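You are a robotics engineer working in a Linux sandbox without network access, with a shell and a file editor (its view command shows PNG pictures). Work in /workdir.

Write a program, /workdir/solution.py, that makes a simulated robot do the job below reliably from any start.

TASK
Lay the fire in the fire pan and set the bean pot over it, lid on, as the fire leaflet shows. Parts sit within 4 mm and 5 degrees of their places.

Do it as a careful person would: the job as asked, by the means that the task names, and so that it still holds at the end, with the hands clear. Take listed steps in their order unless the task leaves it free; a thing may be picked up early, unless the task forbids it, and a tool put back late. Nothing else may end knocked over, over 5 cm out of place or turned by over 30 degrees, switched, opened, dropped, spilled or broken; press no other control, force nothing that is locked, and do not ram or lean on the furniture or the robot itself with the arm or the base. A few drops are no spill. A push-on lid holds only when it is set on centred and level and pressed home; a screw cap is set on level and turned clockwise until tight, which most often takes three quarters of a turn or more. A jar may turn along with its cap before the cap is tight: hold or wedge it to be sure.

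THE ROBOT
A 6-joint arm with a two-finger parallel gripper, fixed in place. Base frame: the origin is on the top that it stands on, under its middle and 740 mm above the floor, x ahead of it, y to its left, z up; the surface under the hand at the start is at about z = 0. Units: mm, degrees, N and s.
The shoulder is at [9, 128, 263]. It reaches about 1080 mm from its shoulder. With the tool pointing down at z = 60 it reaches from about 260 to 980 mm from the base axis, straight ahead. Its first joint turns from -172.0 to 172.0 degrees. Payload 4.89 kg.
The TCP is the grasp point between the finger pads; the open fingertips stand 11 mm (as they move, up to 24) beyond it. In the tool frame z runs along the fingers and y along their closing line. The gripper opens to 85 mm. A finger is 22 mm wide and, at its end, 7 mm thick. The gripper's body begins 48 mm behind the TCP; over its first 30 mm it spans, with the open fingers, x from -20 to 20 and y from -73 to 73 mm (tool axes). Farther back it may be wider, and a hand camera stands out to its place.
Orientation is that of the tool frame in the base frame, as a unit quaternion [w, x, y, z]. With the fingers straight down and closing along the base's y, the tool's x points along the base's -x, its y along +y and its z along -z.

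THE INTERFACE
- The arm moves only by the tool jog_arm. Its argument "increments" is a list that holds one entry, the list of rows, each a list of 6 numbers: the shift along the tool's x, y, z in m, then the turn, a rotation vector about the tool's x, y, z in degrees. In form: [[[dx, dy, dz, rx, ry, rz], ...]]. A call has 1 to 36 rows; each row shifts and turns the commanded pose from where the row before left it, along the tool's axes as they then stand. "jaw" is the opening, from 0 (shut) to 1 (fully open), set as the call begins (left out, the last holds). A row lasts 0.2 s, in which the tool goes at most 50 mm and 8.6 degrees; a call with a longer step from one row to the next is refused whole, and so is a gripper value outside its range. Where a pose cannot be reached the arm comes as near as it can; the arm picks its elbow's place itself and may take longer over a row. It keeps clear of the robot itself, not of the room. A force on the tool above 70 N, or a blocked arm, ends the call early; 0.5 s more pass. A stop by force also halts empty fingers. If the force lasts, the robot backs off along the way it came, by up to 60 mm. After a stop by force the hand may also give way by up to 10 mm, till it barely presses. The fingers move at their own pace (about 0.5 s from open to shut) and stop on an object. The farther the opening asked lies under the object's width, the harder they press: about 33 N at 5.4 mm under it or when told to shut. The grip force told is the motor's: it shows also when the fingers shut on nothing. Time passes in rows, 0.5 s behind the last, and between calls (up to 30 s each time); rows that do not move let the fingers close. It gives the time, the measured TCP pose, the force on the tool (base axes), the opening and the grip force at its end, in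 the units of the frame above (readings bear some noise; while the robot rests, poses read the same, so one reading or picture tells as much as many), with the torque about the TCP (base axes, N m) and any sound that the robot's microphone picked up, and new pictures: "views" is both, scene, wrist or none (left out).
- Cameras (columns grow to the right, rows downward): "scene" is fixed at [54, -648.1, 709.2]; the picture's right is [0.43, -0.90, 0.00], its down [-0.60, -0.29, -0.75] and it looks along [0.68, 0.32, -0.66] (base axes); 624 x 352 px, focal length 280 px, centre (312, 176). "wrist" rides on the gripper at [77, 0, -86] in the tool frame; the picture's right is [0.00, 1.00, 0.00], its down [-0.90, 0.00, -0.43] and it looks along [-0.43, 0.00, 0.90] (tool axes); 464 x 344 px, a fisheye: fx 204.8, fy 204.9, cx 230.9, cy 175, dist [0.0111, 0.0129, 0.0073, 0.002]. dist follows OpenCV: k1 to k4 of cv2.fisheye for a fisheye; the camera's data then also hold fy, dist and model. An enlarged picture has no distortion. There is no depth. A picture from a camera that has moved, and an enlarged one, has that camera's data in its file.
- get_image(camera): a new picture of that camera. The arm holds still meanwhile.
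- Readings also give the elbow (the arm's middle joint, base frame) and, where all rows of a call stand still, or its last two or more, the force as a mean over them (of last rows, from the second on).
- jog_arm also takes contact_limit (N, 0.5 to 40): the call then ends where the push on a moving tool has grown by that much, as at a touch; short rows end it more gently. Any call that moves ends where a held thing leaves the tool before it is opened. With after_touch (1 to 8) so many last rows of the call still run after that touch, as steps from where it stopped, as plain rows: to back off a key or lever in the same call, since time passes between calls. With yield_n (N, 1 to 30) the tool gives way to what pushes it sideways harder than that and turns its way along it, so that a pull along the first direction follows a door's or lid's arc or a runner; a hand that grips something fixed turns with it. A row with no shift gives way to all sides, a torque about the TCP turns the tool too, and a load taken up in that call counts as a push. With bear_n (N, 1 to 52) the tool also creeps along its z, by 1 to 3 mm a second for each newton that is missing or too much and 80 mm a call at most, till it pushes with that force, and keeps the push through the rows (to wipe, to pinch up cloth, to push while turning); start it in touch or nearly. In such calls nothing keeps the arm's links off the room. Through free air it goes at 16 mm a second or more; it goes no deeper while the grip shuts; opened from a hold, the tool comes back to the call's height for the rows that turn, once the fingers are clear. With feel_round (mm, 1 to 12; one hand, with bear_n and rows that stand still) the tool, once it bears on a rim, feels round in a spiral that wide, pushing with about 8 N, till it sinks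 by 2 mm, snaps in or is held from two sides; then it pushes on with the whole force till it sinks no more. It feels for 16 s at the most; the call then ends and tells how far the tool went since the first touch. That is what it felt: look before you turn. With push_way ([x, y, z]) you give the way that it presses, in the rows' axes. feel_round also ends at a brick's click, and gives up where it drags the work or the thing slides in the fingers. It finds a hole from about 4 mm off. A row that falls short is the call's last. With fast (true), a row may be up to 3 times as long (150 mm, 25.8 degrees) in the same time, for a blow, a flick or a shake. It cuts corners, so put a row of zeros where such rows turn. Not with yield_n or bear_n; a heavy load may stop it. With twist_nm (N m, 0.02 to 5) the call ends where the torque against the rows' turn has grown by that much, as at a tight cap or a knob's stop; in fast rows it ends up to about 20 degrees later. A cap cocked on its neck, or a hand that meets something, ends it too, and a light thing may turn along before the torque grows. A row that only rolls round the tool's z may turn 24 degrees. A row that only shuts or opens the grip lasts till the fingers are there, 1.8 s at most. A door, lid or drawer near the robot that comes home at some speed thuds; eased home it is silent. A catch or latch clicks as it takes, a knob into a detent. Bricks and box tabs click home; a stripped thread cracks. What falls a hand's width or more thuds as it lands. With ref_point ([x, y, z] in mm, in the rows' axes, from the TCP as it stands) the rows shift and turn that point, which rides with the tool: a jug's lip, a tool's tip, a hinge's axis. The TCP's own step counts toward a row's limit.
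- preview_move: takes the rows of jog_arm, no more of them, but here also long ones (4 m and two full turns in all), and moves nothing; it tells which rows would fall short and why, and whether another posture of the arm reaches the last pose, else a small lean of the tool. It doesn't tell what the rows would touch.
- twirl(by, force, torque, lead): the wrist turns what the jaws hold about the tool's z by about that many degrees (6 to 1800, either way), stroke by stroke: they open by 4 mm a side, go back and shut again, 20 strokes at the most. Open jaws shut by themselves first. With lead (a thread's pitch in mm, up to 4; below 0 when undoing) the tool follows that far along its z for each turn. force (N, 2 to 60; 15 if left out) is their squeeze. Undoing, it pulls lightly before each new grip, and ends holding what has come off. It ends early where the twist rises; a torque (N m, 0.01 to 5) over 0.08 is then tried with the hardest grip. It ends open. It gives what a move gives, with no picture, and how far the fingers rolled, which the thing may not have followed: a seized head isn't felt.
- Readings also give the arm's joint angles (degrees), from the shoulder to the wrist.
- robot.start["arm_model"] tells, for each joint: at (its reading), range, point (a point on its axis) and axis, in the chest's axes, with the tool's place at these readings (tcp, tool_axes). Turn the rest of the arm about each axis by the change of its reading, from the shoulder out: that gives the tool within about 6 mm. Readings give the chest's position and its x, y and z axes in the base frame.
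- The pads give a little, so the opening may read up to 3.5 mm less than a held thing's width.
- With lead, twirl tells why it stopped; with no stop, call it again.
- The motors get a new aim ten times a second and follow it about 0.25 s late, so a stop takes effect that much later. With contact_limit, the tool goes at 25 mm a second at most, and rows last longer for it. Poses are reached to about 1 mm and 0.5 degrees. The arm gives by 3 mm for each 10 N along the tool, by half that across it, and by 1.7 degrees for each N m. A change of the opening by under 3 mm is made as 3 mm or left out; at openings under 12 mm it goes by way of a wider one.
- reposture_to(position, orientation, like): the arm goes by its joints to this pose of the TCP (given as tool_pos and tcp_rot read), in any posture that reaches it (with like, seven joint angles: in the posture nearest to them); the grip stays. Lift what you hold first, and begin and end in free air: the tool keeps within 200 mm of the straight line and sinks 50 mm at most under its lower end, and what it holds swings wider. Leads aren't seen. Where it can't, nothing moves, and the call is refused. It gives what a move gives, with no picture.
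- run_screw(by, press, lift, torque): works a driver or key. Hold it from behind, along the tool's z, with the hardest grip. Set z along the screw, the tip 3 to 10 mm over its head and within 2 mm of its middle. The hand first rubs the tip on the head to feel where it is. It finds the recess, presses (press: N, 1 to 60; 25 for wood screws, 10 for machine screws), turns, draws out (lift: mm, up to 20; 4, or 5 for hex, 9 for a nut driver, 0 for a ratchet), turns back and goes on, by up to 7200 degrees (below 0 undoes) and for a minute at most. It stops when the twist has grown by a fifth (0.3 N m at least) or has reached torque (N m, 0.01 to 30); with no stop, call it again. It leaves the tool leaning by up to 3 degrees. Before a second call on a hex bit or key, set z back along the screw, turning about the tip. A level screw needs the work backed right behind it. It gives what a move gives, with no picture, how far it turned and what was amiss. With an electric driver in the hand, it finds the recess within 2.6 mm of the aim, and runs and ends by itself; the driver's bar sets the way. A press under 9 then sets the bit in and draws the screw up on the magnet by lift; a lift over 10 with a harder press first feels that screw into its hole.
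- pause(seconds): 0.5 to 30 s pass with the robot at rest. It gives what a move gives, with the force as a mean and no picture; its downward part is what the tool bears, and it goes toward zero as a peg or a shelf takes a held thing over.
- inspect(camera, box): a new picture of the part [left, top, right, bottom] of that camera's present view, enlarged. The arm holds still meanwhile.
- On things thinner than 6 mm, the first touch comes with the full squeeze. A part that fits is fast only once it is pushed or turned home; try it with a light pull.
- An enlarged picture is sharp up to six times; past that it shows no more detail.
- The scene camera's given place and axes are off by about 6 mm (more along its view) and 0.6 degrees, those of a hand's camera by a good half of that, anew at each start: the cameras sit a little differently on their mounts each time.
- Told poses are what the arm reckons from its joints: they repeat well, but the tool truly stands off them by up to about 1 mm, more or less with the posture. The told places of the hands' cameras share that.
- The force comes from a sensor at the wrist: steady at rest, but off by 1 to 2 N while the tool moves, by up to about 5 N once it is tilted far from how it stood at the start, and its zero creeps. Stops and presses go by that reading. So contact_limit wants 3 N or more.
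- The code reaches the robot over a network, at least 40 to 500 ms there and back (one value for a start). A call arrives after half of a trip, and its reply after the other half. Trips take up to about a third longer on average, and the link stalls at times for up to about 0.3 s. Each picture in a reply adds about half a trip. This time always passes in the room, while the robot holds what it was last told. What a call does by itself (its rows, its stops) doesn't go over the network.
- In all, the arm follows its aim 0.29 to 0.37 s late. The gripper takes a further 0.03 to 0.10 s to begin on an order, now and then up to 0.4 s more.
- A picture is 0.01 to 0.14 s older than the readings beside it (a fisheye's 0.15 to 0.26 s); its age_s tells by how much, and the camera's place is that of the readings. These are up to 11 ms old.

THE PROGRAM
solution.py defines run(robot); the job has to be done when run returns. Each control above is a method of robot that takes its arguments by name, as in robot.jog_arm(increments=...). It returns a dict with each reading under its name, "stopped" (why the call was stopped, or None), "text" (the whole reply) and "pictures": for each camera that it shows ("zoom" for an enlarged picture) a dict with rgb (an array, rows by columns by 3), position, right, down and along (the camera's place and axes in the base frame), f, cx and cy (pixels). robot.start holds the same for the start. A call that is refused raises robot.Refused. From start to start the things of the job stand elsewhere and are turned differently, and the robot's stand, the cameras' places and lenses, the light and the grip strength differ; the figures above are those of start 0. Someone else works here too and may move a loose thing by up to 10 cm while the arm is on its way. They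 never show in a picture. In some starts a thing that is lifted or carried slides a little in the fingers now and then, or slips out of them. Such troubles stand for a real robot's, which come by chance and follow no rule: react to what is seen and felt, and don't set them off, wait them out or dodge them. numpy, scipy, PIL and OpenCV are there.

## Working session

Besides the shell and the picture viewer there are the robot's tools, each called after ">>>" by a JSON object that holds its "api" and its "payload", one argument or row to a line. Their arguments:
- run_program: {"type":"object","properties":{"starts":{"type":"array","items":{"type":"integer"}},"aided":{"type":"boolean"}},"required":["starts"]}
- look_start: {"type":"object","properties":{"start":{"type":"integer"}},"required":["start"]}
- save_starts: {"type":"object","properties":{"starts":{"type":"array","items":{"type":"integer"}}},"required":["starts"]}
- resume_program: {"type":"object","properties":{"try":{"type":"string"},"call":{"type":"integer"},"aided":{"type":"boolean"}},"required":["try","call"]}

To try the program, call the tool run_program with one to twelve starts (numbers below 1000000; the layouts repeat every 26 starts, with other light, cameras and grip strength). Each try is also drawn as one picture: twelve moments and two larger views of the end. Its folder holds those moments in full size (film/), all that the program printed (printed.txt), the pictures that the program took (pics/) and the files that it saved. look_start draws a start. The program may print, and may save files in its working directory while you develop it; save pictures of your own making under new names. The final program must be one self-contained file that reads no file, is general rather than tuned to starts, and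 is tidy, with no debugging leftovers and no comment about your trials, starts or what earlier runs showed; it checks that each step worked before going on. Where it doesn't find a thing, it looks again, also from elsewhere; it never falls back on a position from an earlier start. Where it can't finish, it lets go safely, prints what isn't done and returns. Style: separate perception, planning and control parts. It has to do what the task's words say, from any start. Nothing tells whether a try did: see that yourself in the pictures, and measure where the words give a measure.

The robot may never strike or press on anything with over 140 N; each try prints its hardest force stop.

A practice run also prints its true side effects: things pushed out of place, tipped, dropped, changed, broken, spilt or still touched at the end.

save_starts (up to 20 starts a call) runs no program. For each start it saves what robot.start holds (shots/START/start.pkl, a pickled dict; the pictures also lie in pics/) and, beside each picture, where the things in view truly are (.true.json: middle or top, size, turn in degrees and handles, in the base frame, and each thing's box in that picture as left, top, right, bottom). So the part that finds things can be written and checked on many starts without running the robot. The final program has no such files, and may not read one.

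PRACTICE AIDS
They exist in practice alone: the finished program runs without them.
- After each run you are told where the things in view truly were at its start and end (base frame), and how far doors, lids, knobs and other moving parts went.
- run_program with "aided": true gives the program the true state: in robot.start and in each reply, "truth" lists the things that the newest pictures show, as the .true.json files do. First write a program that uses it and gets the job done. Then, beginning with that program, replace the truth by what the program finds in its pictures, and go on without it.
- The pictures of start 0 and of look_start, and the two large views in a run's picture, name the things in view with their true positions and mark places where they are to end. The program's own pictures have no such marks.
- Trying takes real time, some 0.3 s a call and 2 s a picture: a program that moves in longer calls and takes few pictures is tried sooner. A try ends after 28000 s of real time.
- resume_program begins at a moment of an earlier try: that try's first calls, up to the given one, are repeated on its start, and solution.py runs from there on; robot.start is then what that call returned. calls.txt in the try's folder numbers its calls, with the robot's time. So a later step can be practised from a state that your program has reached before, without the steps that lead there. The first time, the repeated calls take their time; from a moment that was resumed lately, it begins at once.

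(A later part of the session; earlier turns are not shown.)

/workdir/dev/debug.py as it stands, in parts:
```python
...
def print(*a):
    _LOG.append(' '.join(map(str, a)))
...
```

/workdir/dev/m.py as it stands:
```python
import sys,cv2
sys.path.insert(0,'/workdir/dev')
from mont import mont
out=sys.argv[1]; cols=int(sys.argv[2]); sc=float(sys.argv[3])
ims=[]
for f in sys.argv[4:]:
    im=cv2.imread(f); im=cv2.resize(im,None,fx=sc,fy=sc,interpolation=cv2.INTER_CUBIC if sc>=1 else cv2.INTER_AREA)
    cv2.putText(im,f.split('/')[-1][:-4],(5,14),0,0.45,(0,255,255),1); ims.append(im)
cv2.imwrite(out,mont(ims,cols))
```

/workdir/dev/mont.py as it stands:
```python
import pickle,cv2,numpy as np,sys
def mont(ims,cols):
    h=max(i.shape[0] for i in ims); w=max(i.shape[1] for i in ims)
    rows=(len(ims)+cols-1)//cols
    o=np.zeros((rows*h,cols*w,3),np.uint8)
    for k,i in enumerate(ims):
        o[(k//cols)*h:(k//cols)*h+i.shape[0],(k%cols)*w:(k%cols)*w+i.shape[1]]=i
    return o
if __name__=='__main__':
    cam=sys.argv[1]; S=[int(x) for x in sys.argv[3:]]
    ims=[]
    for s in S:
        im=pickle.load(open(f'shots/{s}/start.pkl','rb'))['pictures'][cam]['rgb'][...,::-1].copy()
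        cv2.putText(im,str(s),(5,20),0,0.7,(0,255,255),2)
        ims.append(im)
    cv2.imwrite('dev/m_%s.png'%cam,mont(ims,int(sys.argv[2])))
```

```bash
cd /workdir; cat src/40_kin.py; cat dev/debug.py
```

```text
# ======================================================================================
# Planning
# ======================================================================================

DOWN = turn(Y * 180)
HOVER = 45.0        # how far back from a grip the hand looks, and lets off after it
SHOVE_OPENING = 50
TRAVEL_FLOOR = 75.0     # nothing is carried lower than this, in case a part has been moved unseen


class Kinematics:
    """Which poses the arm reaches in the posture that it starts in, and the ways between them."""

    ELBOW_RANGE, WRIST_RADIUS, ROLL_LIMIT, LIMB_RADIUS = (14.0, 158.5), 200.0, 170.0, 60.0

    def __init__(self, start):
        model = start["arm_model"]
        points, axes = np.array(model["point"]), np.array(model["axis"])
        wrist = points[6] + axes[6] * ((points[5] - points[6]) @ axes[6])
        self.shoulder = points[0] + start["chest position"]
        self.upper, self.fore, self.link = (np.linalg.norm(np.cross(b - a, axes[1])) for a, b in
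                                            ((points[1], points[3]), (points[3], points[4]), (points[4], wrist)))
        self.offset = (wrist - points[0]) @ axes[1]
        self.length = np.linalg.norm(model["tcp"] - wrist)

    def outward(self, point):
        return unit((point - self.shoulder) * (1, 1, 0))

    def _wrist(self, pose):
        """The wrist's middle from the shoulder, the elbow's axis and the direction of the wrist's link."""
        wrist = pose[:3, 3] - self.length * pose[:3, 2] - self.shoulder
        swing = np.arctan2(wrist[1], wrist[0]) - np.arcsin(min(1, self.offset / max(np.hypot(*wrist[:2]), 1e-6)))
        side = np.array([-np.sin(swing), np.cos(swing), 0])
        return wrist, side, unit(np.cross(pose[:3, 2], side))

    def joints(self, pose):
        """The wrist's distance from the base axis, the elbow's bend and the hand's roll."""
        wrist, side, link = self._wrist(pose)
        span = np.linalg.norm(wrist - self.offset * side - self.link * link)
        bend = (span ** 2 - self.upper ** 2 - self.fore ** 2) / (2 * self.upper * self.fore)
        roll = np.arctan2(link @ pose[:3, 1], -link @ pose[:3, 0])
        return np.hypot(*wrist[:2]), np.degrees(np.arccos(np.clip(bend, -1, 1))), np.degrees(roll)

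    def upper_arm(self, pose):
        side = self._wrist(pose)[1]
        return Thing(UPPER_ARM, level(*self.shoulder, np.degrees(np.arctan2(-side[0], side[1]))))

    def limbs(self, pose):
        """Points along the middle of the wrist's three housings."""
        wrist, side, link = self._wrist(pose)
        knee = wrist - self.link * link
        corners = np.array([wrist + 40 * pose[:3, 2], wrist, knee, knee - (self.offset + 20) * side])
        return self.shoulder + np.linspace(corners[:-1], corners[1:], 5).reshape(-1, 3)

    def body(self, pose, elbow):
        """The arm without the hand, roughly, as things that may hide something."""
        limbs = self.limbs(pose)
        balls = [Round(z - 70, z + 70, 70, at=(x, y)) for x, y, z in [*limbs[::2], *np.linspace(limbs[-1], elbow, 8)]]
        return [self.upper_arm(pose), Thing(Shape(balls, grain=140.0), np.eye(4))]

    def leeway(self, pose):
        """How far the pose lies within the arm's limits, roughly in degrees; negative if it is out of reach."""
        radius, bend, roll = self.joints(pose)
        low, high = self.ELBOW_RANGE
        return min((radius - self.WRIST_RADIUS) / 2, bend - low, 2 * (high - bend), self.ROLL_LIMIT - abs(roll))

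    def path(self, poses, pace=45.0):
        """Straight ways from pose to pose in steps of one row, turning the way that the wrist allows."""
        steps = []
        for a, b in zip(poses, poses[1:]):
            change = b @ inverse(a)
            yaw = yaw_of(change)
            lean = rotation_vector(change @ turn(Z * -yaw))
            yaw += 360 * round((self.joints(a)[2] - self.joints(b)[2] - yaw) / 360)
            offset = b[:3, 3] - a[:3, 3]
            swing = np.hypot(yaw, np.linalg.norm(lean))
            count = int(np.ceil(max(np.linalg.norm(offset) / pace, swing / 8.0) - 1e-3))
            for share in np.arange(1, count + 1) / max(count, 1):
                pose = turn(lean * share) @ turn(Z * yaw * share) @ a
                pose[:3, 3] = a[:3, 3] + offset * share
                steps.append(pose)
        return steps or [poses[-1]]


@dataclass(frozen=True, eq=False)
class Grip:
    """The tool's pose in a part's frame, the part's width there, and the opening to come with."""
    pose: np.ndarray
    width: float
    opening: int
    cost: float
    grounded: bool = False      # the part is so flat that the fingertips have to feel for the mat

    def seated(self, pose):
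        """How a part at `pose` in the tool frame sits once the pads have centred it and set it true to their faces."""
        pinch = shift(z=PINCH_DEPTH)
        slip = step_of(inverse(pinch) @ pose @ self.pose @ pinch) * (1, 0, 1, 0, 1, 0)
        return pinch @ nudge(slip) @ inverse(pinch) @ inverse(self.pose)


def _pinches(frame, width, floor, leans, plays=(10, 5), inset=8.0, cost=0.0, grounded=False):
    """Grips that close along the y of `frame`, `inset` mm behind the fingertips, which stay above `floor`."""
    for flip, lean, play in itertools.product((0, 180), sorted({*leans, *np.negative(leans)}), plays):
        dip = inset * np.cos(np.radians(lean)) + 11 * abs(np.sin(np.radians(lean)))
        pose = shift(z=max(0, floor + dip - frame[2, 3])) @ frame @ turn(Z * flip) @ DOWN @ turn(Y * lean)
        yield Grip(pose @ shift(z=inset - finger_reach(width)), width, round(width + 2 * play),
                   cost + 0.2 * (plays[0] - play), grounded)


def _ring_pinches(raised_leans, flat_leans, cost=0.0):
    """Grips on the ring's rim: for when the fingertips can reach below it, and for when it lies flat."""
    for spin in _spins(90, 360):
        yield from _pinches(spin @ shift(y=42), 17.5, -5, raised_leans, (7, 4), cost=cost)
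        yield from _pinches(spin @ shift(y=42), 17.5, 2, flat_leans, (7, 4), cost=cost + 12, grounded=True)


def _shaft_pinches(places, slants, cants=(0,)):
    """Grips on the shaft of a leg that lies or leans. With one that slants to its foot it can be stood up."""
    for along, cant, (floor, cost) in itertools.product(places, cants, ((-6, 6), (-3, 9))):
        for grip in _pinches(shift(along), 12, floor, slants, (8, 4, 2.5), cost=cost + abs(along) / 20 + abs(cant) / 8):
            yield replace(grip, pose=inverse(LYING) @ turn(X * cant) @ grip.pose)


def _spins(step, end=180):
    return [turn(Z * angle) for angle in range(0, end, step)]


@lru_cache(maxsize=None)
def grips(kind):
    """The grips that hold a part well enough to lay it."""
    if kind is GRATE:
        sets = [_pinches(turn(Z * 90), 69.5, 2.5, (0, 10, 20), plays=(4,))]
    elif kind is STARTER:
        sets = [_pinches(spin @ shift(z=-3), STARTER_SIDE, -11, (0, 15, 30, 45), (10, 5, 3)) for spin in _spins(90)]
    elif kind is STICK:
        sets = [_pinches(shift(x), STICK_SIDE, -5.5, (0, 10, 20, 30, 40), (9, 5, 3), cost=abs(x) / 25)
                for x in (0, -16, 16, -32, 32, -40, 40)]
    elif kind is LEG:
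        sets = [_pinches(spin @ shift(z=COLLAR_TOP - 2), 20, 0, (0, 15), (8, 5), inset=16) for spin in _spins(30)]
        sets.append(grip for grip in _shaft_pinches((0, 12, 24), (35, 45, 55)) if grip.pose[2, 2] < 0)
    elif kind is RING:
        sets = [_ring_pinches((0, 8, 16, 20, 24), (0, 10))]
    elif kind is POT:
        sets = [_pinches(spin @ shift(y=47.5), 4.5, 38, (0, 10, 20), plays=(7,)) for spin in _spins(15, 360)]
    else:
        sets = [_pinches(spin @ shift(z=KNOB_TOP - 8), 21.6, 18, (0, 15, 30, 40, 50)) for spin in _spins(15)]
    return [grip for each in sets for grip in each if Thing(kind, inverse(grip.pose)).nearest(
        hand_shape(grip.opening).points, 5.0) > 1]


@lru_cache(maxsize=None)
def makeshift_grips(kind):
    """Also the shallow, canted and steeply leaning grips, which do for moving a part out of a tight spot."""
    if kind is RING:
        return [*grips(kind), *_ring_pinches((30, 36), (17, 24, 32, 40), cost=20)]
    if kind is LEG:
        return [*grips(kind), *_shaft_pinches((0, -18, 18, -36, -52), (0, 20, 40), (0, -15, 15, -30, 30))]
    if kind not in (STICK, STARTER):
        return grips(kind)
    half, found = kind.high[2], []
    frames = [shift(x) for x in (0, -25, 25, -50, 50)] if kind is STICK else _spins(90)
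    for frame, cant, depth in itertools.product(frames, (0, -10, 10, -20, 20), (14.5, 11.5, 8, 4.5)):
        cost = abs(frame[0, 3]) / 25 + abs(cant) / 5 + 40 / depth
        for grip in _pinches(frame, 2 * half, half - depth, (0, 15, 30), (7, 4), cost=cost):
            pose = frame @ turn(X * cant) @ inverse(frame) @ grip.pose
            tips = apply(pose, [(0, side * half, finger_reach(2 * half)) for side in (-1, 1)])
            if tips[:, 2].max() < half - 4:
                found.append(Grip(pose, grip.width + abs(cant) / 10, grip.opening + abs(cant) // 3, grip.cost))
    return grips(kind) + found


class Planner:
    """Chooses grips, viewpoints and routes that keep the hand clear of all that is known."""

    def __init__(self, kinematics, scene, eye):
        self.kinematics, self.scene, self.eye = kinematics, scene, eye
        self.mishaps = []       # poses of the tool at which something went wrong

    def distances(self, pose, opening, held=None, without=(), enough=20.0):
        """How near the hand, with what it holds, comes to the table, to the upper arm and to each thing."""
        points = apply(pose, hand_shape(round(opening)).points)
        if held:
            points = np.vstack([points, apply(pose, held.points)])
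        limbs, girth = self.kinematics.limbs(pose), self.kinematics.LIMB_RADIUS
        gaps = [min(points[:, 2].min(), enough), self.kinematics.upper_arm(pose).nearest(points, enough)]
        for thing in [self.scene.mat, *self.scene.shunned, *self.scene.things(*without)]:
            near = points[points[:, 2] < thing.position[2] + thing.shape.radius + enough]
            gaps.append(min(thing.nearest(near, enough), thing.nearest(limbs, enough + girth) - girth))
        return np.array(gaps)

    def _strain(self, pose):
        """The cost of working at a pose: for its lean, for the arm's limits and for what has gone wrong there."""
        leeway = min(self.kinematics.leeway(each) for each in (pose, pose @ shift(z=-HOVER), shift(z=20) @ pose))
        lean = 180 - tilt_of(pose)
        if leeway < 0 or lean > 62:
            return np.inf
        mishaps = sum((np.array(gap(pose, other)) < (12, 12)).all() for other in self.mishaps)
        return lean / 12 + max(0, 12 - leeway) / 4 + abs(self.kinematics.joints(pose)[2]) / 300 + 2 * mishaps

    def _crowding(self, pose, opening, without):
        """The cost of coming to a grip or leaving it with open fingers, for what stands close by."""
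        gaps = 8.0
        for back in (0, HOVER / 2, HOVER):
            gaps = np.minimum(gaps, self.distances(pose @ shift(z=-back), opening, None, without, 8.0))
            if gaps.min() < 1:
                return np.inf
        return ((8 - gaps) ** 2).sum() / 12

    def _placings(self, kind, hold, goal):
        """The tool's poses that put a part at its goal, with their costs; `hold` is the tool in the part's frame."""
        angles = np.arange(0, 360, kind.period or 15) if tilt_of(goal) < 45 else [0]
        poses = [goal @ turn(Z * angle) @ hold for angle in angles]
        return sorted(((self._strain(pose), pose) for pose in poses), key=lambda pair: pair[0])

    def placing(self, held, opening, goal, start):
        """The best pose of the tool for setting down what it holds, or None."""
        roll = self.kinematics.joints(start)[2]
        options = [(strain + min(self._crowding(pose, opening, ()), 30 + self._crowding(shift(z=4) @ pose, opening, ()))
                    + abs(self.kinematics.joints(pose)[2] - roll) / 200, pose)
                   for strain, pose in self._placings(held.shape, inverse(held.pose), goal) if strain < np.inf]
        cost, pose = min(options, key=lambda pair: pair[0], default=(np.inf, None))
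        return pose if cost < np.inf else None

    def grip(self, part, goal, choice=grips, without=()):
        """The best grip with which the part can be both taken and set at its goal, or None."""
        best, without = (np.inf, None), [part, *without]
        options = [(grip.cost + self._strain(part.pose @ grip.pose), grip) for grip in choice(part.shape)]
        for cost, grip in sorted(options, key=lambda pair: pair[0]):
            if cost >= best[0]:
                break
            cost += self._crowding(part.pose @ grip.pose, grip.opening, without)
            for strain, pose in self._placings(part.shape, grip.pose, goal) if cost < best[0] else []:
                if cost + strain < best[0] - 0.1:
                    total = cost + strain + self._crowding(pose, grip.opening, without)
                    best = min(best, (total, grip), key=lambda pair: pair[0])
        return best[1]

    def free_spots(self, part):
        """Places where a part can lie with room around it and be taken again, the nearest first."""
        scene, kind, others = self.scene, part.shape, self.scene.things(part)
        for rests in (thing for thing in scene.fixtures if thing.shape is RING_RESTS and kind is RING):
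            spot = Thing(RING, rests.pose @ shift(z=REST_HEIGHT))
            if gap(spot.pose, part.pose)[0] > 6 and not any(overlap(spot, other) for other in others):
                yield spot.pose
        resting = shift(z=MAT_TOP + 8) @ LYING if kind is LEG else shift(z=MAT_TOP - kind.low[2])
        spots = [scene.mat.pose @ shift(x, y) @ quarter @ resting for x in range(-380, 381, 20)
                 for y in range(-140, 141, 20) for quarter in QUARTERS[:4 if kind is LEG else 2]]
        spots = [spot for spot in spots if 330 < np.hypot(*(spot[:2, 3] - self.kinematics.shoulder[:2])) < 850]
        spots.sort(key=lambda spot: np.linalg.norm(spot[:3, 3] - part.position))
        for room, spot in itertools.product((32.0, 20.0, 8.0), spots):
            points = apply(spot, kind.points[::3])
            inside = (abs(apply(inverse(scene.mat.pose), points)[:, :2]) < MAT_SIZE[:2] / 2 - 10).all()
            if (inside and not scene.over_pan(points, 8).any()
                    and all(other.nearest(points, room) >= room for other in others)
                    and self.grip(Thing(kind, spot), spot, without=[part])):
                yield spot

    def shove(self, part, spot):
        """The tool's poses before and after one open finger pushes a block to where it can be gripped; or None."""
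        half, opening, mat = part.shape.high[2], SHOVE_OPENING, self.scene.mat
        for length, spin in itertools.product((14, 24), _spins(90 if part.shape is STARTER else 180, 360)):
            frame = level(*part.position, yaw_of(part.pose)) @ spin
            moved = part.moved(shift(*frame[:3, 1] * length))
            blocked = any(other.nearest(moved.points, 2.0) < 2 for other in self.scene.things(part))
            if blocked or unrest(moved, mat) > 1 or mat.distance(moved.position[None])[0] > 35:
                continue
            for depth, flip, cant in itertools.product((10, 7, 3.6), (0, 180), (0, 8, 14, 20)):
                tool = frame @ shift(0, -half - 3, half - depth) @ turn(X * cant) @ shift(y=opening / 2)
                tool = tool @ turn(Z * flip) @ DOWN @ shift(z=-finger_reach(opening))
                end = shift(*frame[:3, 1] * (length + 3)) @ tool
                if all(self._strain(pose) + self._crowding(pose, opening, [part]) < np.inf for pose in (tool, end)):
                    if self.grip(moved, spot, makeshift_grips, [part]):
                        return tool, end, moved.pose
                    break
        return None

    def viewpoint(self, points, attitudes, rays, distance, opening, without=()):
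        """A pose from which the camera sees the points along one of the `rays` (tool axes), or None."""
        best, target = (0.0, None), (points.min(axis=0) + points.max(axis=0)) / 2
        for rank, (attitude, ray) in enumerate(itertools.product(attitudes, rays)):
            pose = attitude.copy()
            pose[:3, 3] = target - pose[:3, :3] @ (self.eye + unit(np.array(ray)) * distance)
            if best[0] < 1 - 0.02 * rank and self.kinematics.leeway(pose) > 2:
                hidden = [thing.hides(apply(pose, self.eye), points) for thing in self.scene.things(*without)]
                merit = 1 - np.any(hidden, axis=0).mean() - 0.02 * rank
                if merit > best[0] and self.distances(pose, opening).min() > 15:
                    best = merit, pose
        return best[1]

    def overhead(self, target, yaw):
        """Attitudes of the tool for looking down at a place, the least leaning first."""
        across = np.cross(self.kinematics.outward(target), Z)
        return [turn(across * lean) @ turn(Z * yaw) @ DOWN for lean in (0, 12, -12, 24, -24, 36, -36)]

    def routes(self, start, goal, opening, held=None):
        """Lists of poses that lead from start to goal over all that stands between, the lowest first."""
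        def room(pose):
            return self.distances(pose, opening, held).min()

        def free(poses, margin):
            return all(self.kinematics.leeway(pose) > -4 and room(pose) >= margin
                       for pose in self.kinematics.path(poses, 22.0))

        def climb(end, height):
            outward = self.kinematics.outward(end[:3, 3])
            outward *= np.sign(550 - (end[:3, 3] - self.kinematics.shoulder) @ outward)
            rise = max(0, height - end[2, 3])
            for aside, first in [(0, 0), *itertools.product((40, 80, 120, 160, 200), (0.5, 0))]:
                poses = [shift(*outward * across + Z * rise * up) @ end
                         for across, up in ((0, 0), (0, first), (aside, first), (aside, 1))]
                if free(poses[-1:], 18.0) and free(poses, min(10.0, room(end) - 2)):
                    return poses

        def lowest(pose):
            points = hand_shape(round(opening)).points
            return apply(pose, np.vstack([points, held.points]) if held else points)[:, 2].min()

        near = gap(start, goal)[0] < 200 or min(lowest(start), lowest(goal)) > TRAVEL_FLOOR
        if near and free([start, goal], min(18.0, room(start) - 1, room(goal) - 1)):
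            yield [goal]
        least = TRAVEL_FLOOR + max(pose[2, 3] - lowest(pose) for pose in (start, goal))
        for height in np.arange(least, 460, 25):
            up, down = climb(start, height), climb(goal, height)
            if up and down and free([up[-1], down[-1]], 18.0):
                yield up[1:] + down[::-1]


# ---- development hooks
import pickle, time, traceback
np.set_printoptions(precision=2, suppress=True, linewidth=200)
_LOG = []
def print(*a):
    _LOG.append(' '.join(map(str, a)))
_TRUTH = {'now': [], 'start': None}
def _true(thing):
    mid = apply(thing.pose, (thing.shape.low + thing.shape.high) / 2)
    c = [t for t in _TRUTH['now'] if t['name'].endswith(thing.shape.name)]
    if not c: return ''
    t = min(c, key=lambda t: np.linalg.norm(np.subtract(t.get('centre', t.get('top')), mid)))
    dy = wrap(yaw_of(thing.pose) - t['yaw'] - 90 * (thing.shape is POT), thing.shape.period or 1e-9)
    return f" | est-true {mid - t.get('centre', t.get('top'))} {dy:.1f} T{t.get('tilt', 0):.0f}"
_N = [0]
def _pp(pose): return f"{pose[:3,3]} yaw {yaw_of(pose):.1f} tilt {tilt_of(pose):.1f}"
def _draw(tag, view, things, others=()):
    im = (255*(view.picture['rgb'][..., ::-1]/255.)**0.75).astype(np.uint8)
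    im = cv2.resize(im, None, fx=1.5, fy=1.5, interpolation=cv2.INTER_CUBIC)
    for t, col in zip(things, [(0,0,255)]+[(0,255,255)]*20):
        px = visible_outline(t, view, [o for o in [*things, *others] if o is not t])[1]
        for u, v in (px + 0.5) * 1.5 - 0.5: cv2.circle(im, (int(u*16), int(v*16)), 10, col, -1, cv2.LINE_AA, 4)
    _N[0] += 1
    cv2.imwrite(f"d{_N[0]:03d}_{tag}.jpg", im)
    return _N[0]
def _wrap(owner, name, after):
    inner = getattr(owner, name) if owner else globals()[name]
    def outer(*a, **k):
        r = inner(*a, **k); after(r, *a, **k); return r
    if owner: setattr(owner, name, outer)
    else: globals()[name] = outer
_inner_follow = Arm.follow
def _follow(arm, poses, **o):
    r = 'EXC'
    try:
        r = _inner_follow(arm, poses, **o); return r
    finally:
        text = arm.reply['text']; tail = [l for l in text.split('\n') if 'sound' in l.lower() or 'heard' in l.lower() or 'reach' in l or ('stopped' in l and 'changed by as much' not in l)]
        if 'contact_limit' in o or o.get('jaw') == 0 or r is not True or tail:
            print(f"    {'touch' if 'contact_limit' in o else 'shut' if o.get('jaw') == 0 else 'jog'} {len(poses)} {r} t={arm.reply.get('time_s')} at {arm.pose[:3,3]} err {arm.pose[:3,3]-poses[-1][:3,3]} w={arm.opening} F={arm.reply['contact_force']}" + (' REPLY ' + ' / '.join(tail)[:300] if tail else ''))
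Arm.follow = _follow
def _confirm(r, scene, part, views):
    n = _draw('look_'+part.shape.name, views[-1], [part], scene.things(part))
    print(f"  [{n}] confirm {part.shape.name} {r} {_pp(part.pose)} sup {[round(float(support(part,[v],scene.things(part))[0]),2) for v in views]}" + _true(part))
_wrap(Scene, 'confirm', _confirm)
def _inhand(r, held, view, others):
    d = r[0].pose @ inverse(held.pose)
    print(f"  inhand {held.shape.name} share {r[1]:.2f} shift {r[0].position-held.position} rot {rotation_vector(d)} world {_pp(view.hand.pose @ r[0].pose)}" + _true(r[0].moved(view.hand.pose)))
_wrap(None, 'find_in_hand', _inhand)
def _drift(r, scene, step, view, held):
    n = _draw('hand_'+step.kind.name, view, [held]+[b.moved(r) for b in scene.bearers(step)], scene.things(*scene.bearers(step), scene.pan))
    print(f"  [{n}] drift {r[:2,3]}")
_wrap(Scene, 'drift', _drift)
def _update(r, scene, views):
    n = [_draw('study', v, scene.parts, [scene.pan]) for v in views][-1:] if scene.built else []
    def tell(p):
        e = _true(p)
        return f"{p.shape.name} {p.middle.round().astype(int).tolist()}" + (f' T{tilt_of(p.pose):.0f}' if tilt_of(p.pose) > 1 else '')
    print(f'  {n} update {len(views)} cpu={time.process_time():.0f} built {len(scene.built)} lacking {len(scene.steps) - len(scene.parts)}:', '; '.join(map(tell, scene.loose)))
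_wrap(Scene, 'update', _update)
_wrap(None, 'calibrate', lambda r, t, v: print('  calibrate', len(v), _pp(t.pose), v[0].mount[:3,3], rotation_vector(v[0].mount)))
def _before(owner, name, f):
    inner = getattr(owner, name)
    def outer(*a, **k):
        f(*a, **k); return inner(*a, **k)
    setattr(owner, name, outer)
_before(Builder, 'take', lambda b, part, grip: print(f"== {part.shape.name} t={b.arm.reply.get('time_s')} cpu={time.process_time():.0f}: {_pp(part.pose)} grip at {grip.pose[:3,3]} lean {180-tilt_of(part.pose@grip.pose):.0f} open {grip.opening} joints {np.array(b.arm.kinematics.joints(part.pose@grip.pose))}"))
def _check(r, scene, step, part, view):
    n = _draw('laid_'+step.kind.name, view, [part], scene.things(part))
    e = inverse(scene.pan.pose @ step.place) @ part.pose
    print(f"  [{n}] LAID {step.kind.name} {r} share {merit(part, [view], scene.things(part)):.2f} off {e[:2,3]} yaw {wrap(yaw_of(e), step.kind.period or 1e-9):.1f}" + _true(part))
_wrap(Scene, 'check', _check)
_before(Builder, 'take_note', lambda b, t: print("TROUBLE", b.scene.open_steps[0].name if b.scene.open_steps else 'end', '-', t, f"t={b.arm.reply.get('time_s')}"))
_before(Builder, 'clear', lambda b, parts: print("NOTE clear", [(p.shape.name, *p.middle.round().astype(int).tolist()) for p in parts]))
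_before(Builder, 'put_back', lambda b: print("NOTE put back"))
_wrap(Arm, 'reaches', lambda r, *a: r or print("NOTE route refused by preview"))
def _undisturbed(r, scene, view, held):
    n = _draw('side', view, [scene.pan, *scene.built], list(held))
    print(f"  [{n}] side {r}", ' '.join(f"{p.shape.name[:3]} %.2f/%d" % support(p, [view], [*held, *scene.things(p)]) for p in [scene.pan, *scene.built[-4:]]))
_wrap(Scene, 'undisturbed', _undisturbed)
_wrap(Builder, 'lower', lambda r, *a: print(f"  proud {r:.1f}"))
_wrap(Planner, 'shove', lambda r, *a: print("  SHOVE", r and [_pp(p) for p in r]))
_before(Builder, 'set_aside', lambda b, r: print("  SPOT", _pp(r)))

# ---- recording for offline replay
import io
_RECORDS, _VIEWS = [], []
_NAMES = {id(v): k for k, v in list(globals().items()) if isinstance(v, Shape)}
class _Pickler(pickle.Pickler):
    def persistent_id(self, obj):
        if isinstance(obj, View):
            meta = {k: v for k, v in obj.picture.items() if k != 'rgb'}; meta['sum'] = int(obj.picture['rgb'].sum())
            opening = next(o for o in range(0, 86) if hand_shape(o) is obj.hand.shape) if not hasattr(obj, '_o') else obj._o
            obj._o = opening
            return ('view', meta, opening, obj.hand.pose.copy(), obj.mount.copy())
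        if callable(obj) and getattr(obj, '__name__', '') in ('grips', 'makeshift_grips'):
            return ('shape', obj.__name__)
        if isinstance(obj, Shape):
            return ('shape', _NAMES.get(id(obj), 'HOLDER'))
        if isinstance(obj, (Scene, Thing, Step, Grip, Planner, Kinematics)):
            self.keep.append(obj)
        return None
    def reducer_override(self, obj):
        if isinstance(obj, type) and obj.__name__ in globals() and globals()[obj.__name__] is obj and obj.__module__ == Thing.__module__:
            return eval, (f"__import__('lib').{obj.__name__}",)
        return NotImplemented
def _record(owner, name):
    inner = getattr(owner, name) if owner else globals()[name]
    def outer(*a, **k):
        buf = io.BytesIO(); p = _Pickler(buf); p.keep = []
        try:
            p.dump((a, k)); _RECORDS.append((name, _N[0], buf.getvalue()))
        except Exception as e: print('record failed', name, e)
        return inner(*a, **k)
    if owner: setattr(owner, name, outer)
    else: globals()[name] = outer
for _o, _n in ((Scene, 'update'), (Scene, 'confirm'), (Scene, 'drift'), (Scene, 'check'), (Scene, 'undisturbed'), (None, 'find_in_hand'), (None, 'calibrate'), (Planner, 'routes'), (Planner, 'grip'), (Planner, 'placing'), (Planner, 'shove')):
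    if hasattr(_o, _n) if _o else _n in globals(): _record(_o, _n)
def _score(robot):
    if 'truth' not in robot.start: return
    g = [t for t in robot.start['truth'] if 'grate' in t['name']][0]
    pan = level(*g['centre'][:2], 12, g['yaw']) @ shift(-205, -30)
    seen = robot.get_image(camera='scene')['truth'] + robot.get_image(camera='wrist')['truth']
    out = []
    for step in leaflet_steps():
        goal = pan @ step.place; mid = apply(goal, (step.kind.low + step.kind.high) / 2)
        c = [t for t in seen if t['name'].endswith(step.kind.name)]
        t = min(c, key=lambda t: np.linalg.norm(np.subtract(t['centre'], mid)), default=None)
        e = np.linalg.norm(np.subtract(t['centre'], mid)) if t else 99
        out.append(f"{step.kind.name[:3]} " + ('?' if e > 17 else f"{e:.1f}/{wrap(t['yaw'] + 90 * (step.kind is POT) - yaw_of(goal), step.kind.period or 1e-9):.0f}"))
    print('SCORE', ' '.join(out))
_ALL_TRUTH = []
_run = run
def run(robot):
    class Spy:
        Refused, start = robot.Refused, robot.start
        def __getattr__(self, name):
            def call(**k):
                r = getattr(robot, name)(**k)
                if r.get('pictures') and 'truth' in r:
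                    _TRUTH['now'] = r['truth']; _TRUTH['robot'] = robot
                    _TRUTH['recent'] = dict(enumerate(r['truth']))
                    _ALL_TRUTH.append((len(_RECORDS), r['truth']))
                return r
            return call
    try:
        _run(Spy())
    except BaseException:
        print(traceback.format_exc()); print('NOTE CRASH')
    finally:
        try: _score(robot)
        except Exception: print(traceback.format_exc())
        open('log.txt', 'w').write('\n'.join(_LOG) + '\n')
        pickle.dump(_RECORDS, open('records.pkl', 'wb')); pickle.dump(_ALL_TRUTH, open('truths.pkl', 'wb'))
```

```bash
cd /workdir; cat dev/t19.py dev/util.py dev/log.sh; for s in 18 19 24 25 22 20 15; do echo "--- $s"; grep -h " side " runs/028_start$s/log.txt | head -8 | cut -c1-120; done
```

```text
"""align on the group; re-finding a moved pan"""
from util import *
rng = np.random.default_rng(1)
for run in sys.argv[1:]:
    R = Replay('/workdir/runs/'+run); idx = R.find('undisturbed')
    if not idx: continue
    (scene, view, others), _ = R.get(idx[0]); old = view.mount.copy(); view.mount[:] = np.eye(4)
    align(view, [scene.pan, *scene.parts, *[f for f in scene.fixtures if f.shape in (STICK, GRATE, STARTER)]]); new = view.mount.copy()
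    (scene, view, others), _ = R.get(idx[-1]); out = []
    for m in (old, new):
        view.mount[:] = m
        out.append(' '.join(f"{p.shape.name[:3]} %.2f" % merit(p, [view], [*others, *scene.things(p)]) for p in [scene.pan, *scene.built[-4:]]))
    print(run, step_of(new), ' -> '.join(out))
for run in ('027_start19', '027_start18', '026_start0'):
    R = Replay('/workdir/runs/'+run)
    for k in range(3):
        (scene, views), _ = R.get(R.find('update')[-1 if run[2] == '7' else 6]); true = scene.pan.pose.copy()
        a = rng.uniform(0, 6.28); d = shift(*true[:3,3]) @ level(90*np.cos(a), 90*np.sin(a), 0, rng.uniform(-15, 15)) @ shift(*-true[:3,3])
        for p in [scene.pan, *scene.built]: p.pose = d @ p.pose
        n = len(scene.built); found = detect(PAN, 1, views, scene.fixtures, scene.mat, least=0.2); scene.update(views)
        print(run, np.round(gap(scene.pan.pose, true), 2), n, len(scene.built), [round(float(s), 2) for _, s in found])
import pickle, sys, glob, json, time
sys.path.insert(0,'/workdir/dev')
from lib import *
import lib
np.set_printoptions(precision=2, suppress=True, linewidth=160)
def load(folder):
    out, truth, mat, model = pickle.load(open(folder+'/views.pkl','rb'))
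    mount = np.eye(4)
    views = {}
    for tag, pic, pose, opening in out:
        views.setdefault(tag, []).append(View(pic, Thing(hand_shape(round(opening)), pose), mount))
    return views, truth, mat, mount
def draw(view, things, scale=2, others=None, gamma=0.7):
    im = (255*(view.picture['rgb'][..., ::-1]/255.)**gamma).astype(np.uint8)
    im = cv2.resize(im, None, fx=scale, fy=scale, interpolation=cv2.INTER_CUBIC)
    for t in things:
        lines = t.shape.outline(apply(inverse(t.pose), view.eye))
        p = apply(t.pose, lines[:, :3])
        p = p[view.shows(p, [o for o in (others if others is not None else things) if o is not t])]
        for u, v in (view.project(p) + 0.5) * scale - 0.5 if len(p) else []:
            cv2.circle(im, (int(u*16), int(v*16)), 12, (0, 0, 255), -1, cv2.LINE_AA, 4)
    return im
def sheet(ims, cols, path):
    from mont import mont
    cv2.imwrite(path, mont(ims, cols))
def tpose(t):
    return level(*t['centre'], t['yaw'])
import io
class Replay:
    def __init__(self, folder):
        self.folder = folder
        self.records = pickle.load(open(folder+'/records.pkl','rb'))
        self.pics = [(json.load(open(f)), f[:-5]+'.png') for f in sorted(glob.glob(folder+'/pics/*.json')) if 'true' not in f]
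    def find(self, name):
        return [i for i, r in enumerate(self.records) if r[0] == name]
    def get(self, i):
        outer = self; cache = {}
        class U(pickle.Unpickler):
            def persistent_load(self, pid):
                if pid[0] == 'shape': return getattr(lib, pid[1])
                _, meta, opening, pose, mount = pid
                def cost(j):
                    j = j.get('camera', j)
                    return np.abs(np.subtract(j['position'], meta['position'])).sum() + abs(j['cx']-meta['cx']) + abs(j['f']-meta['f']) + np.abs(np.subtract(j['along'], meta['along'])).sum()*10 + 10*abs(j.get('age_s',0)-meta.get('age_s',0))
                near = sorted(outer.pics, key=lambda p: cost(p[0]))
                f = near[0][1]
                if 'sum' in meta: f = next((p[1] for p in near[:60] if int(cv2.imread(p[1]).sum()) == meta['sum']), f)
                if f not in cache:
                    cache[f] = View(dict(meta, rgb=cv2.imread(f)[..., ::-1].copy()), Thing(hand_shape(opening), pose), mount); cache[f].file = f
                return cache[f]
        return U(io.BytesIO(self.records[i][2])).load()
def pp(pose): return f"{pose[:3,3]} yaw {yaw_of(pose):.1f} tilt {tilt_of(pose):.1f}"
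cut -c1-${W:-200} $1/log.txt | sed 's/stopped in row.*force on.*/STOP/'
--- 18
  [3] side False pan 0.23/602
  [6] side True pan 0.23/602
  [7] side True pan 0.25/434
  [13] side True pan 0.36/93 gra 0.00/0
  [20] side True pan 0.37/93 gra 0.00/0
  [21] side False pan 0.30/457 gra 0.17/281
  [28] side True pan 0.40/93 gra 0.00/0
  [29] side True pan 0.30/457 gra 0.18/280
--- 19
  [3] side True pan 0.42/630
  [4] side True pan 0.46/481
  [10] side True pan 0.50/337 gra 0.69/221
  [11] side True pan 0.46/493 gra 0.57/293
  [17] side False pan 0.39/359 gra 0.52/213 sta 0.47/91
  [24] side True pan 0.41/355 gra 0.50/216 sta 0.45/90
  [25] side True pan 0.43/485 gra 0.56/296 sta 0.49/117
  [31] side False pan 0.48/555 gra 0.55/236 sta 0.47/117 sti 0.46/125
--- 24
  [3] side True pan 0.51/661
  [4] side True pan 0.52/517
  [10] side False pan 0.48/615 gra 0.30/356
  [17] side True pan 0.48/615 gra 0.29/356
  [18] side True pan 0.49/504 gra 0.31/284
  [24] side True pan 0.49/615 gra 0.30/341 sta 0.45/117
  [25] side False pan 0.48/500 gra 0.30/240 sta 0.31/75
  [32] side True pan 0.49/615 gra 0.29/341 sta 0.46/117
--- 25
  [3] side True pan 0.56/659
  [4] side True pan 0.54/511
  [16] side True pan 0.59/544 gra 0.85/342
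  [17] side True pan 0.55/536 gra 0.82/308
  [23] side True pan 0.48/275 gra 0.75/32 sta 0.00/0
  [30] side True pan 0.51/337 gra 0.83/107 sta 0.00/0
  [31] side True pan 0.56/526 gra 0.81/306 sta 0.87/117
  [37] side True pan 0.56/589 gra 0.75/244 sta 0.76/117 sti 0.85/127
--- 22
  [3] side True pan 0.65/664
  [4] side True pan 0.60/486
  [10] side True pan 0.67/620 gra 0.86/366
  [11] side True pan 0.61/498 gra 0.83/277
  [17] side True pan 0.66/620 gra 0.82/354 sta 0.88/117
  [18] side True pan 0.64/465 gra 0.80/197 sta 0.74/47
  [24] side True pan 0.67/613 gra 0.77/302 sta 0.86/117 sti 0.92/144
  [25] side True pan 0.64/521 gra 0.71/244 sta 0.87/117 sti 0.91/144
--- 20
  [3] side True pan 0.60/661
  [4] side True pan 0.59/517
  [10] side True pan 0.59/618 gra 0.90/356
  [11] side True pan 0.56/525 gra 0.85/289
  [17] side True pan 0.59/618 gra 0.86/340 sta 0.86/117
  [24] side True pan 0.60/618 gra 0.87/340 sta 0.85/117
  [25] side True pan 0.58/490 gra 0.79/226 sta 0.75/67
  [31] side True pan 0.61/612 gra 0.87/272 sta 0.86/117 sti 0.90/144
--- 15
  [3] side True pan 0.69/659
  [4] side True pan 0.64/406
  [10] side True pan 0.67/334 gra 0.88/275
  [11] side True pan 0.69/488 gra 0.88/308
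  [17] side True pan 0.61/210 gra 0.78/55 sta 0.00/0
  [18] side True pan 0.70/575 gra 0.85/336 sta 0.91/117
  [24] side True pan 0.25/5 gra 0.00/0 sta 0.00/0 sti 0.00/0
  [25] side True pan 0.69/403 gra 0.79/175 sta 0.00/0 sti 0.00/0
```

```bash
cd /workdir; cat src/20_models.py; sed -n 100,287p src/10_geometry.py
```

```text
# ======================================================================================
# Models: the parts, the leaflet's plan and the robot's own shape
# ======================================================================================

MAT_SIZE = np.array([838.0, 334.0, 12.0])
MAT_TOP = MAT_SIZE[2]
PAN_FLOOR, PAN_RIM, RIB_TOP, SOCKET_TOP = 4.0, 20.0, 10.5, 35.5
GRATE_HEIGHT, STARTER_SIDE, STICK_SIDE, STICK_LENGTH = 11.0, 30.0, 18.0, 125.0
COLLAR_TOP, LEG_LENGTH, HOLDER_HEIGHT = 110.0, 128.0, 20.0
RING_HEIGHT, REST_HEIGHT, POT_HEIGHT = 8.0, 9.0, 56.0
LID_PLUG, KNOB_LOW, KNOB_TOP = 7.0, 24.0, 38.0
STICK_OFFSET, STICK_LAYERS = 40.0, 4
CORNERS = [(83.0 * a, 83.0 * b) for a, b in ((1, 1), (-1, 1), (1, -1), (-1, -1))]
QUARTERS = [turn(Z * angle) for angle in (0, 90, 180, 270)]


def slab(x, y, low, high, length, width, **options):
    return Box(shift(x, y, (low + high) / 2), (length, width, high - low), **options)


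def four_times(box):
    return [Box(quarter @ box.pose, 2 * box.half, box.bevel, box.seen) for quarter in QUARTERS]


class Kind(Shape):
    """A sort of part.

    It looks the same after a turn of `period` about z (0: it is round), shows outlines from above at the heights
    `faces`, may rest at the heights `stands` over the mat, and goes `entry` deep into or over what holds it.
    """

    def __init__(self, name, colour, period, faces, solids, spacing=3.0, stands=(0.0,), entry=0.0):
        super().__init__(solids, spacing)
        self.name, self.colour, self.period, self.faces = name, colour, period, faces
        self.stands, self.entry = stands, entry


MAT = Shape([slab(0, 0, 0, MAT_TOP, *MAT_SIZE[:2])], grain=50.0)
HOLDER = Shape([Round(0, HOLDER_HEIGHT, 12, bore=7)], 2.0)
SOCKET = Shape([Round(0, SOCKET_TOP - PAN_FLOOR, 10.4, bore=7.2)], 1.5)
RING_RESTS = Shape([slab(x, 0, 0, REST_HEIGHT, 8, 116) for x in (-29, 29)])
LEAFLET_SPACE = Shape([Box(turn(X * -30) @ shift(0, 30, 155), (700, 60, 310))], grain=50.0)
PEDESTAL = Shape([slab(0, -43, 64, 101, 302, 350), Round(101, 330, 78, at=(60, 0))], grain=50.0)
UPPER_ARM = Shape([slab(0, 70, -66, 400, 132, 272)], grain=50.0)

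PAN = Kind("pan", "iron", 90, [PAN_RIM], [
    slab(0, 0, 0, PAN_FLOOR, 204, 204, seen=False),
    *four_times(slab(0, 101.2, PAN_FLOOR, PAN_RIM, 180, 3)),
    *four_times(slab(0, 68.5, PAN_FLOOR, RIB_TOP, 50, 3.6)),
    *[Round(PAN_FLOOR, SOCKET_TOP, 10.4, bore=7.2, at=corner) for corner in CORNERS]])
GRATE = Kind("grate", "iron", 180, [GRATE_HEIGHT], [
    *[slab(0, y, 0, GRATE_HEIGHT, 130, 9) for y in (-60.5, 60.5)],
    *[slab(x, 0, 0, GRATE_HEIGHT, 9, 112) for x in (-60.5, -30.25, 0, 30.25, 60.5)],
    slab(0, 0, 0, GRATE_HEIGHT, 60, 32)], entry=RIB_TOP - PAN_FLOOR)
STARTER = Kind("starter", "wood", 90, [STARTER_SIDE / 2], [Box(shift(), [STARTER_SIDE] * 3, bevel=0.4)], 2.0)
STICK = Kind("stick", "wood", 180, [STICK_SIDE / 2], [
    Box(shift(), (STICK_LENGTH, STICK_SIDE, STICK_SIDE), bevel=0.3)], 2.0)
LEG = Kind("leg", "steel", 0, [COLLAR_TOP], [
    Round(0, COLLAR_TOP - 4, 6), Round(COLLAR_TOP - 4, COLLAR_TOP, 10),
    Round(COLLAR_TOP, 121, 4), Round(121, LEG_LENGTH, 4, top=1.3)], 2.0, entry=SOCKET_TOP - PAN_FLOOR)
LEG_IN_HOLDER = Kind("leg", "wood", 0, [HOLDER_HEIGHT, COLLAR_TOP], LEG.solids + HOLDER.solids, 2.0)
LYING_LEG = Kind("leg", "steel", 360, [0.0], [      # its outline from above; LYING is the leg's pose in this frame
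    slab(-11, 0, -6, 0, 106, 12), slab(44, 0, -6, 0, 4, 20), slab(54, 0, -6, 0, 16, 8)], 2.0)
LYING = shift(-LEG_LENGTH / 2) @ turn(Y * 88) @ turn(Z * 180)
RING = Kind("ring", "iron", 90, [RING_HEIGHT], [
    Round(0, RING_HEIGHT, 50, bore=34),
    *four_times(Box(turn(Z * 45) @ shift(78, 0, RING_HEIGHT / 2), (64, 12, RING_HEIGHT))),
    *[Round(0, RING_HEIGHT, 11.1, bore=5.4, at=corner) for corner in CORNERS]],
    stands=(REST_HEIGHT, 0.0), entry=LEG_LENGTH - COLLAR_TOP)
POT = Kind("pot", "blue", 180, [POT_HEIGHT], [
    Round(5, POT_HEIGHT, 49, bore=46.7), Round(5, 36, 47, seen=False), Round(0, 5, 45, seen=False),
    *[slab(x, 0, 42, 50, 18, 28, bevel=0.9) for x in (-57, 57)]])
LID = Kind("lid", "blue", 0, [LID_PLUG + 2], [
    Round(LID_PLUG, LID_PLUG + 2, 50), Round(LID_PLUG + 2, 16, 49, top=6, seen=False),
    Round(0, LID_PLUG, 45, seen=False), Round(16, KNOB_LOW, 5, seen=False), Round(KNOB_LOW, KNOB_TOP - 1.5, 10.5)],
    entry=LID_PLUG)


@dataclass(eq=False)
class Step:
    """One part of the leaflet's plan. Its place is given in the pan's frame, whose x runs along the mat."""
    name: str
    kind: Kind
    place: np.ndarray
    tier: int               # the steps of one tier may be done in any order
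    part: Thing = None      # the part, once it has been laid


def leaflet_steps():
    grate_top, ring_seat = PAN_FLOOR + GRATE_HEIGHT, PAN_FLOOR + COLLAR_TOP
    pot_seat = ring_seat + RING_HEIGHT
    tiers = [("the grate", GRATE, [shift(z=PAN_FLOOR)]),
             ("the fire starter", STARTER, [shift(z=grate_top + STARTER_SIDE / 2)]),
             *[(f"a stick of layer {layer + 1}", STICK,
                [turn(Z * 90 * layer) @ shift(0, y, grate_top + (layer + 0.5) * STICK_SIDE)
                 for y in (STICK_OFFSET, -STICK_OFFSET)]) for layer in range(STICK_LAYERS)],
             ("a leg", LEG, [shift(*corner, PAN_FLOOR) for corner in CORNERS]),
             ("the pot ring", RING, [shift(z=ring_seat)]),
             ("the bean pot", POT, [shift(z=pot_seat)]),
             ("the lid", LID, [shift(z=pot_seat + POT_HEIGHT - LID_PLUG)])]
    return [Step(name, kind, place, tier) for tier, (name, kind, places) in enumerate(tiers) for place in places]


PINCH_DEPTH = 15.0      # the middle of what the pads hold lies this far beyond the TCP


def finger_reach(opening):
    """How far the fingertips stand beyond the TCP; they swing on 57 mm links."""
    return np.sqrt(57.2 ** 2 - (opening / 2 - 5.7) ** 2) - 32.8


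@lru_cache(maxsize=None)
def hand_shape(opening):
    """The gripper with its camera, in the tool frame."""
    def link(a, b, width):
        along = np.subtract(b, a)
        pose = shift(0, *np.add(a, b) / 2) @ turn(X * np.degrees(np.arctan2(along[1], along[0])))
        return Box(pose, (width, np.linalg.norm(along) + 10, 12))

    tip, half = finger_reach(opening), opening / 2
    solids = [slab(0, 0, -105, -48, 40, 76), Round(-190, -105, 42),
              slab(-46, 0, -127, -86, 26, 40), slab(86, 0, -122, -76, 40, 40)]
    for side in (-1, 1):
        knuckle = (side * (half + 25.5), tip - 50.5)
        solids += [slab(0, side * (half + 3.3), tip - 37.5, tip, 22, 6.6),
                   slab(0, side * (half + 9.5), tip - 44, tip - 6, 15, 6),
                   link((side * (half + 7.5), tip - 44), (side * 13.2, -77), 36),
                   link(knuckle, (side * (55 + opening * 0.1), -63 - opening * 0.28), 28)]
    return Shape(solids, grain=6.0)
    count = max(1, round(np.sqrt(25 * np.linalg.norm(b - a)) / spacing))
    points = a + np.outer((np.arange(count) + 0.5) / count, b - a)
    return np.hstack([points, np.tile(unit(b - a), (count, 1))])


class Box:
    """A block of the given size about the middle of `pose`."""

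    def __init__(self, pose, size, bevel=0.0, seen=True):
        self.pose, self.back = pose, inverse(pose)
        self.half, self.bevel, self.seen = np.asarray(size, float) / 2, bevel, seen

    def distance(self, points):
        excess = abs(apply(self.back, points)) - self.half
        return np.linalg.norm(np.maximum(excess, 0), axis=1) + np.minimum(excess.max(axis=1), 0)

    def hides(self, eye, points, slack):
        start = apply(self.back, eye)
        enter, leave = _slab(start, apply(self.back, points) - start, self.half - self.bevel - slack)
        return (0 < enter.max(axis=1)) & (enter.max(axis=1) < np.minimum(leave.min(axis=1), 1))

    def edges(self, spacing):
        half, lines = self.half - self.bevel, []
        for axis, a, b in itertools.product(range(3), (-1, 1), (-1, 1)):
            middle, reach = np.roll([0, a, b], axis) * half, np.eye(3)[axis] * (half[axis] - 0.7)
            lines.append(_samples(*apply(self.pose, [middle - reach, middle + reach]), spacing))
        return np.vstack(lines)

    def silhouette(self, eye, spacing):
        return np.empty((0, 6))

    def surface(self, spacing):
        axes = [np.linspace(-h, h, int(np.ceil(2 * h / spacing)) + 1) for h in self.half]
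        grid = np.stack(np.meshgrid(*axes), axis=-1).reshape(-1, 3)
        return apply(self.pose, grid[(abs(grid) > self.half - 1e-6).any(axis=1)])


class Round:
    """An upright cylinder, tube (with `bore`, a radius) or cone (with `top`, a radius)."""

    def __init__(self, low, high, radius, bore=0.0, top=None, at=(0.0, 0.0), seen=True):
        self.middle, self.half = np.array([*at, (low + high) / 2]), (high - low) / 2
        self.radii, self.bore, self.seen = (radius, radius if top is None else top), bore, seen

    def distance(self, points):
        local = points - self.middle
        radial = np.hypot(local[:, 0], local[:, 1])
        wall = radial - np.interp(local[:, 2], [-self.half, self.half], self.radii)
        if self.bore:
            wall = np.maximum(wall, self.bore - radial)
        cap = abs(local[:, 2]) - self.half
        return np.hypot(np.maximum(wall, 0), np.maximum(cap, 0)) + np.minimum(np.maximum(wall, cap), 0)

    def hides(self, eye, points, slack):
        start, direction = eye - self.middle, points - eye
        square = np.maximum((direction[:, :2] ** 2).sum(axis=1), 1e-9)
        nearest = -direction[:, :2] @ start[:2] / square

        def within(radius):
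            reach = nearest ** 2 - (start[:2] @ start[:2] - radius ** 2) / square
            reach = np.where(reach > 0, np.sqrt(abs(reach)), -1.0)
            return nearest - reach, nearest + reach

        low, high = _slab(start[2], direction[:, 2], self.half - slack)
        enter, leave = within(min(self.radii) - slack)
        enter, leave = np.maximum(np.maximum(enter, low), 0), np.minimum(np.minimum(leave, high), 1)
        if not self.bore:
            return enter < leave
        free_from, free_to = within(self.bore + slack)
        return (enter < leave) & ((enter < free_from) | (leave > free_to))

    def _circle(self, radius, height, spacing):
        angle = np.linspace(0, 2 * np.pi, max(12, round(2 * np.pi * radius / spacing)), endpoint=False)
        cos, sin, zero = np.cos(angle), np.sin(angle), 0 * angle
        return np.c_[self.middle + np.c_[radius * cos, radius * sin, zero + height], -sin, cos, zero]

    def edges(self, spacing):
        rims = list(zip(self.radii, (-self.half, self.half))) + [(self.bore, -self.half), (self.bore, self.half)]
        return np.vstack([self._circle(radius, height, spacing) for radius, height in rims if radius > 2])

    def silhouette(self, eye, spacing):
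        toward = (eye - self.middle)[:2]
        cos = np.mean(self.radii) / max(np.linalg.norm(toward), 1e-9)
        if cos >= 1:
            return np.empty((0, 6))
        lines = []
        for angle in np.arctan2(toward[1], toward[0]) + np.array([-1, 1]) * np.arccos(cos):
            out = np.array([np.cos(angle), np.sin(angle), 0])
            lines.append(_samples(self.middle + out * self.radii[0] - Z * self.half,
                                  self.middle + out * self.radii[1] + Z * self.half, spacing))
        return np.vstack(lines)

    def surface(self, spacing):
        heights = np.linspace(-self.half, self.half, int(np.ceil(2 * self.half / spacing)) + 1)
        radii = np.interp(heights, [-self.half, self.half], self.radii)
        return np.vstack([self._circle(r, h, spacing)[:, :3] for r, h in zip(radii, heights)])


class Shape:
    """A rigid thing made of boxes and rounds, in its own frame."""

    def __init__(self, solids, spacing=3.0, grain=5.0):
        self.solids, self.spacing = solids, spacing
        self.points = np.vstack([solid.surface(grain) for solid in solids])
        self.low, self.high = self.points.min(axis=0), self.points.max(axis=0)
        self.radius = np.linalg.norm(self.points, axis=1).max()

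    @cached_property
    def core(self):
        """Points well inside the shape."""
        points = (self.low + self.high) / 2 + SCATTER[:, :3] * (self.high - self.low) / 2
        return points[self.distance(points) < -1.5][:300]

    @cached_property
    def _edges(self):
        return self._exposed(lambda solid: solid.edges(self.spacing))

    def _exposed(self, lines_of):
        """Samples of the solids' lines, less those where two solids join."""
        kept = [np.empty((0, 6))]
        for solid in (solid for solid in self.solids if solid.seen):
            lines = lines_of(solid)
            for other in (other for other in self.solids if other is not solid):
                lines = lines[other.distance(lines[:, :3]) > 0.45]
            kept.append(lines)
        return np.vstack(kept)

    def distance(self, points):
        return np.min([solid.distance(points) for solid in self.solids], axis=0)

    def hides(self, eye, points, slack):
        return np.any([solid.hides(eye, points, slack) for solid in self.solids], axis=0)

    def outline(self, eye):
        """Points on the edges that show from `eye`, each with its edge's direction."""
        lines = np.vstack([self._edges, self._exposed(lambda solid: solid.silhouette(eye, self.spacing))])
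        return lines[~self.hides(eye, lines[:, :3], 0.12)]


@dataclass(eq=False)
class Thing:
    """A shape at a pose."""
    shape: Shape
    pose: np.ndarray

    @property
    def position(self):
        return self.pose[:3, 3]

    @property
    def middle(self):
        return apply(self.pose, (self.shape.low + self.shape.high) / 2)

    @property
    def points(self):
        return apply(self.pose, self.shape.points)

    def moved(self, change):
        return Thing(self.shape, change @ self.pose)

    def distance(self, points):
        return self.shape.distance(apply(inverse(self.pose), points))

    def nearest(self, points, enough):
        """The least distance from the points to the thing, or `enough` if it is more."""
        local = apply(inverse(self.pose), points)
        local = local[((local > self.shape.low - enough) & (local < self.shape.high + enough)).all(axis=1)]
        return min(enough, self.shape.distance(local).min()) if len(local) else enough

    def hides(self, eye, points, slack=0.3):
        back = inverse(self.pose)
        return self.shape.hides(apply(back, eye), apply(back, points), slack)


class Group:
    """Several things taken as one shape about `pose`, as far as their outline goes."""

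    def __init__(self, things, pose):
        self.things = [thing.moved(inverse(pose)) for thing in things]
        self.radius = max(np.linalg.norm(thing.position) + thing.shape.radius for thing in self.things)

    def outline(self, eye):
        lines = []
        for thing in self.things:
            own = thing.shape.outline(apply(inverse(thing.pose), eye))
            lines.append(np.c_[apply(thing.pose, own[:, :3]), own[:, 3:] @ thing.pose[:3, :3].T])
        lines = np.vstack(lines)
        return lines[~np.any([thing.hides(eye, lines[:, :3]) for thing in self.things], axis=0)]
```

```bash
cd /workdir; python3 dev/m.py /tmp/a.jpg 2 1.0 runs/028_start18/d003_side.jpg runs/028_start19/d011_side.jpg runs/028_start24/d018_side.jpg runs/028_start22/d011_side.jpg; python3 -c "
import cv2; print(cv2.imread('/tmp/a.jpg').shape)"
```

```text
(1056, 1872, 3)
```

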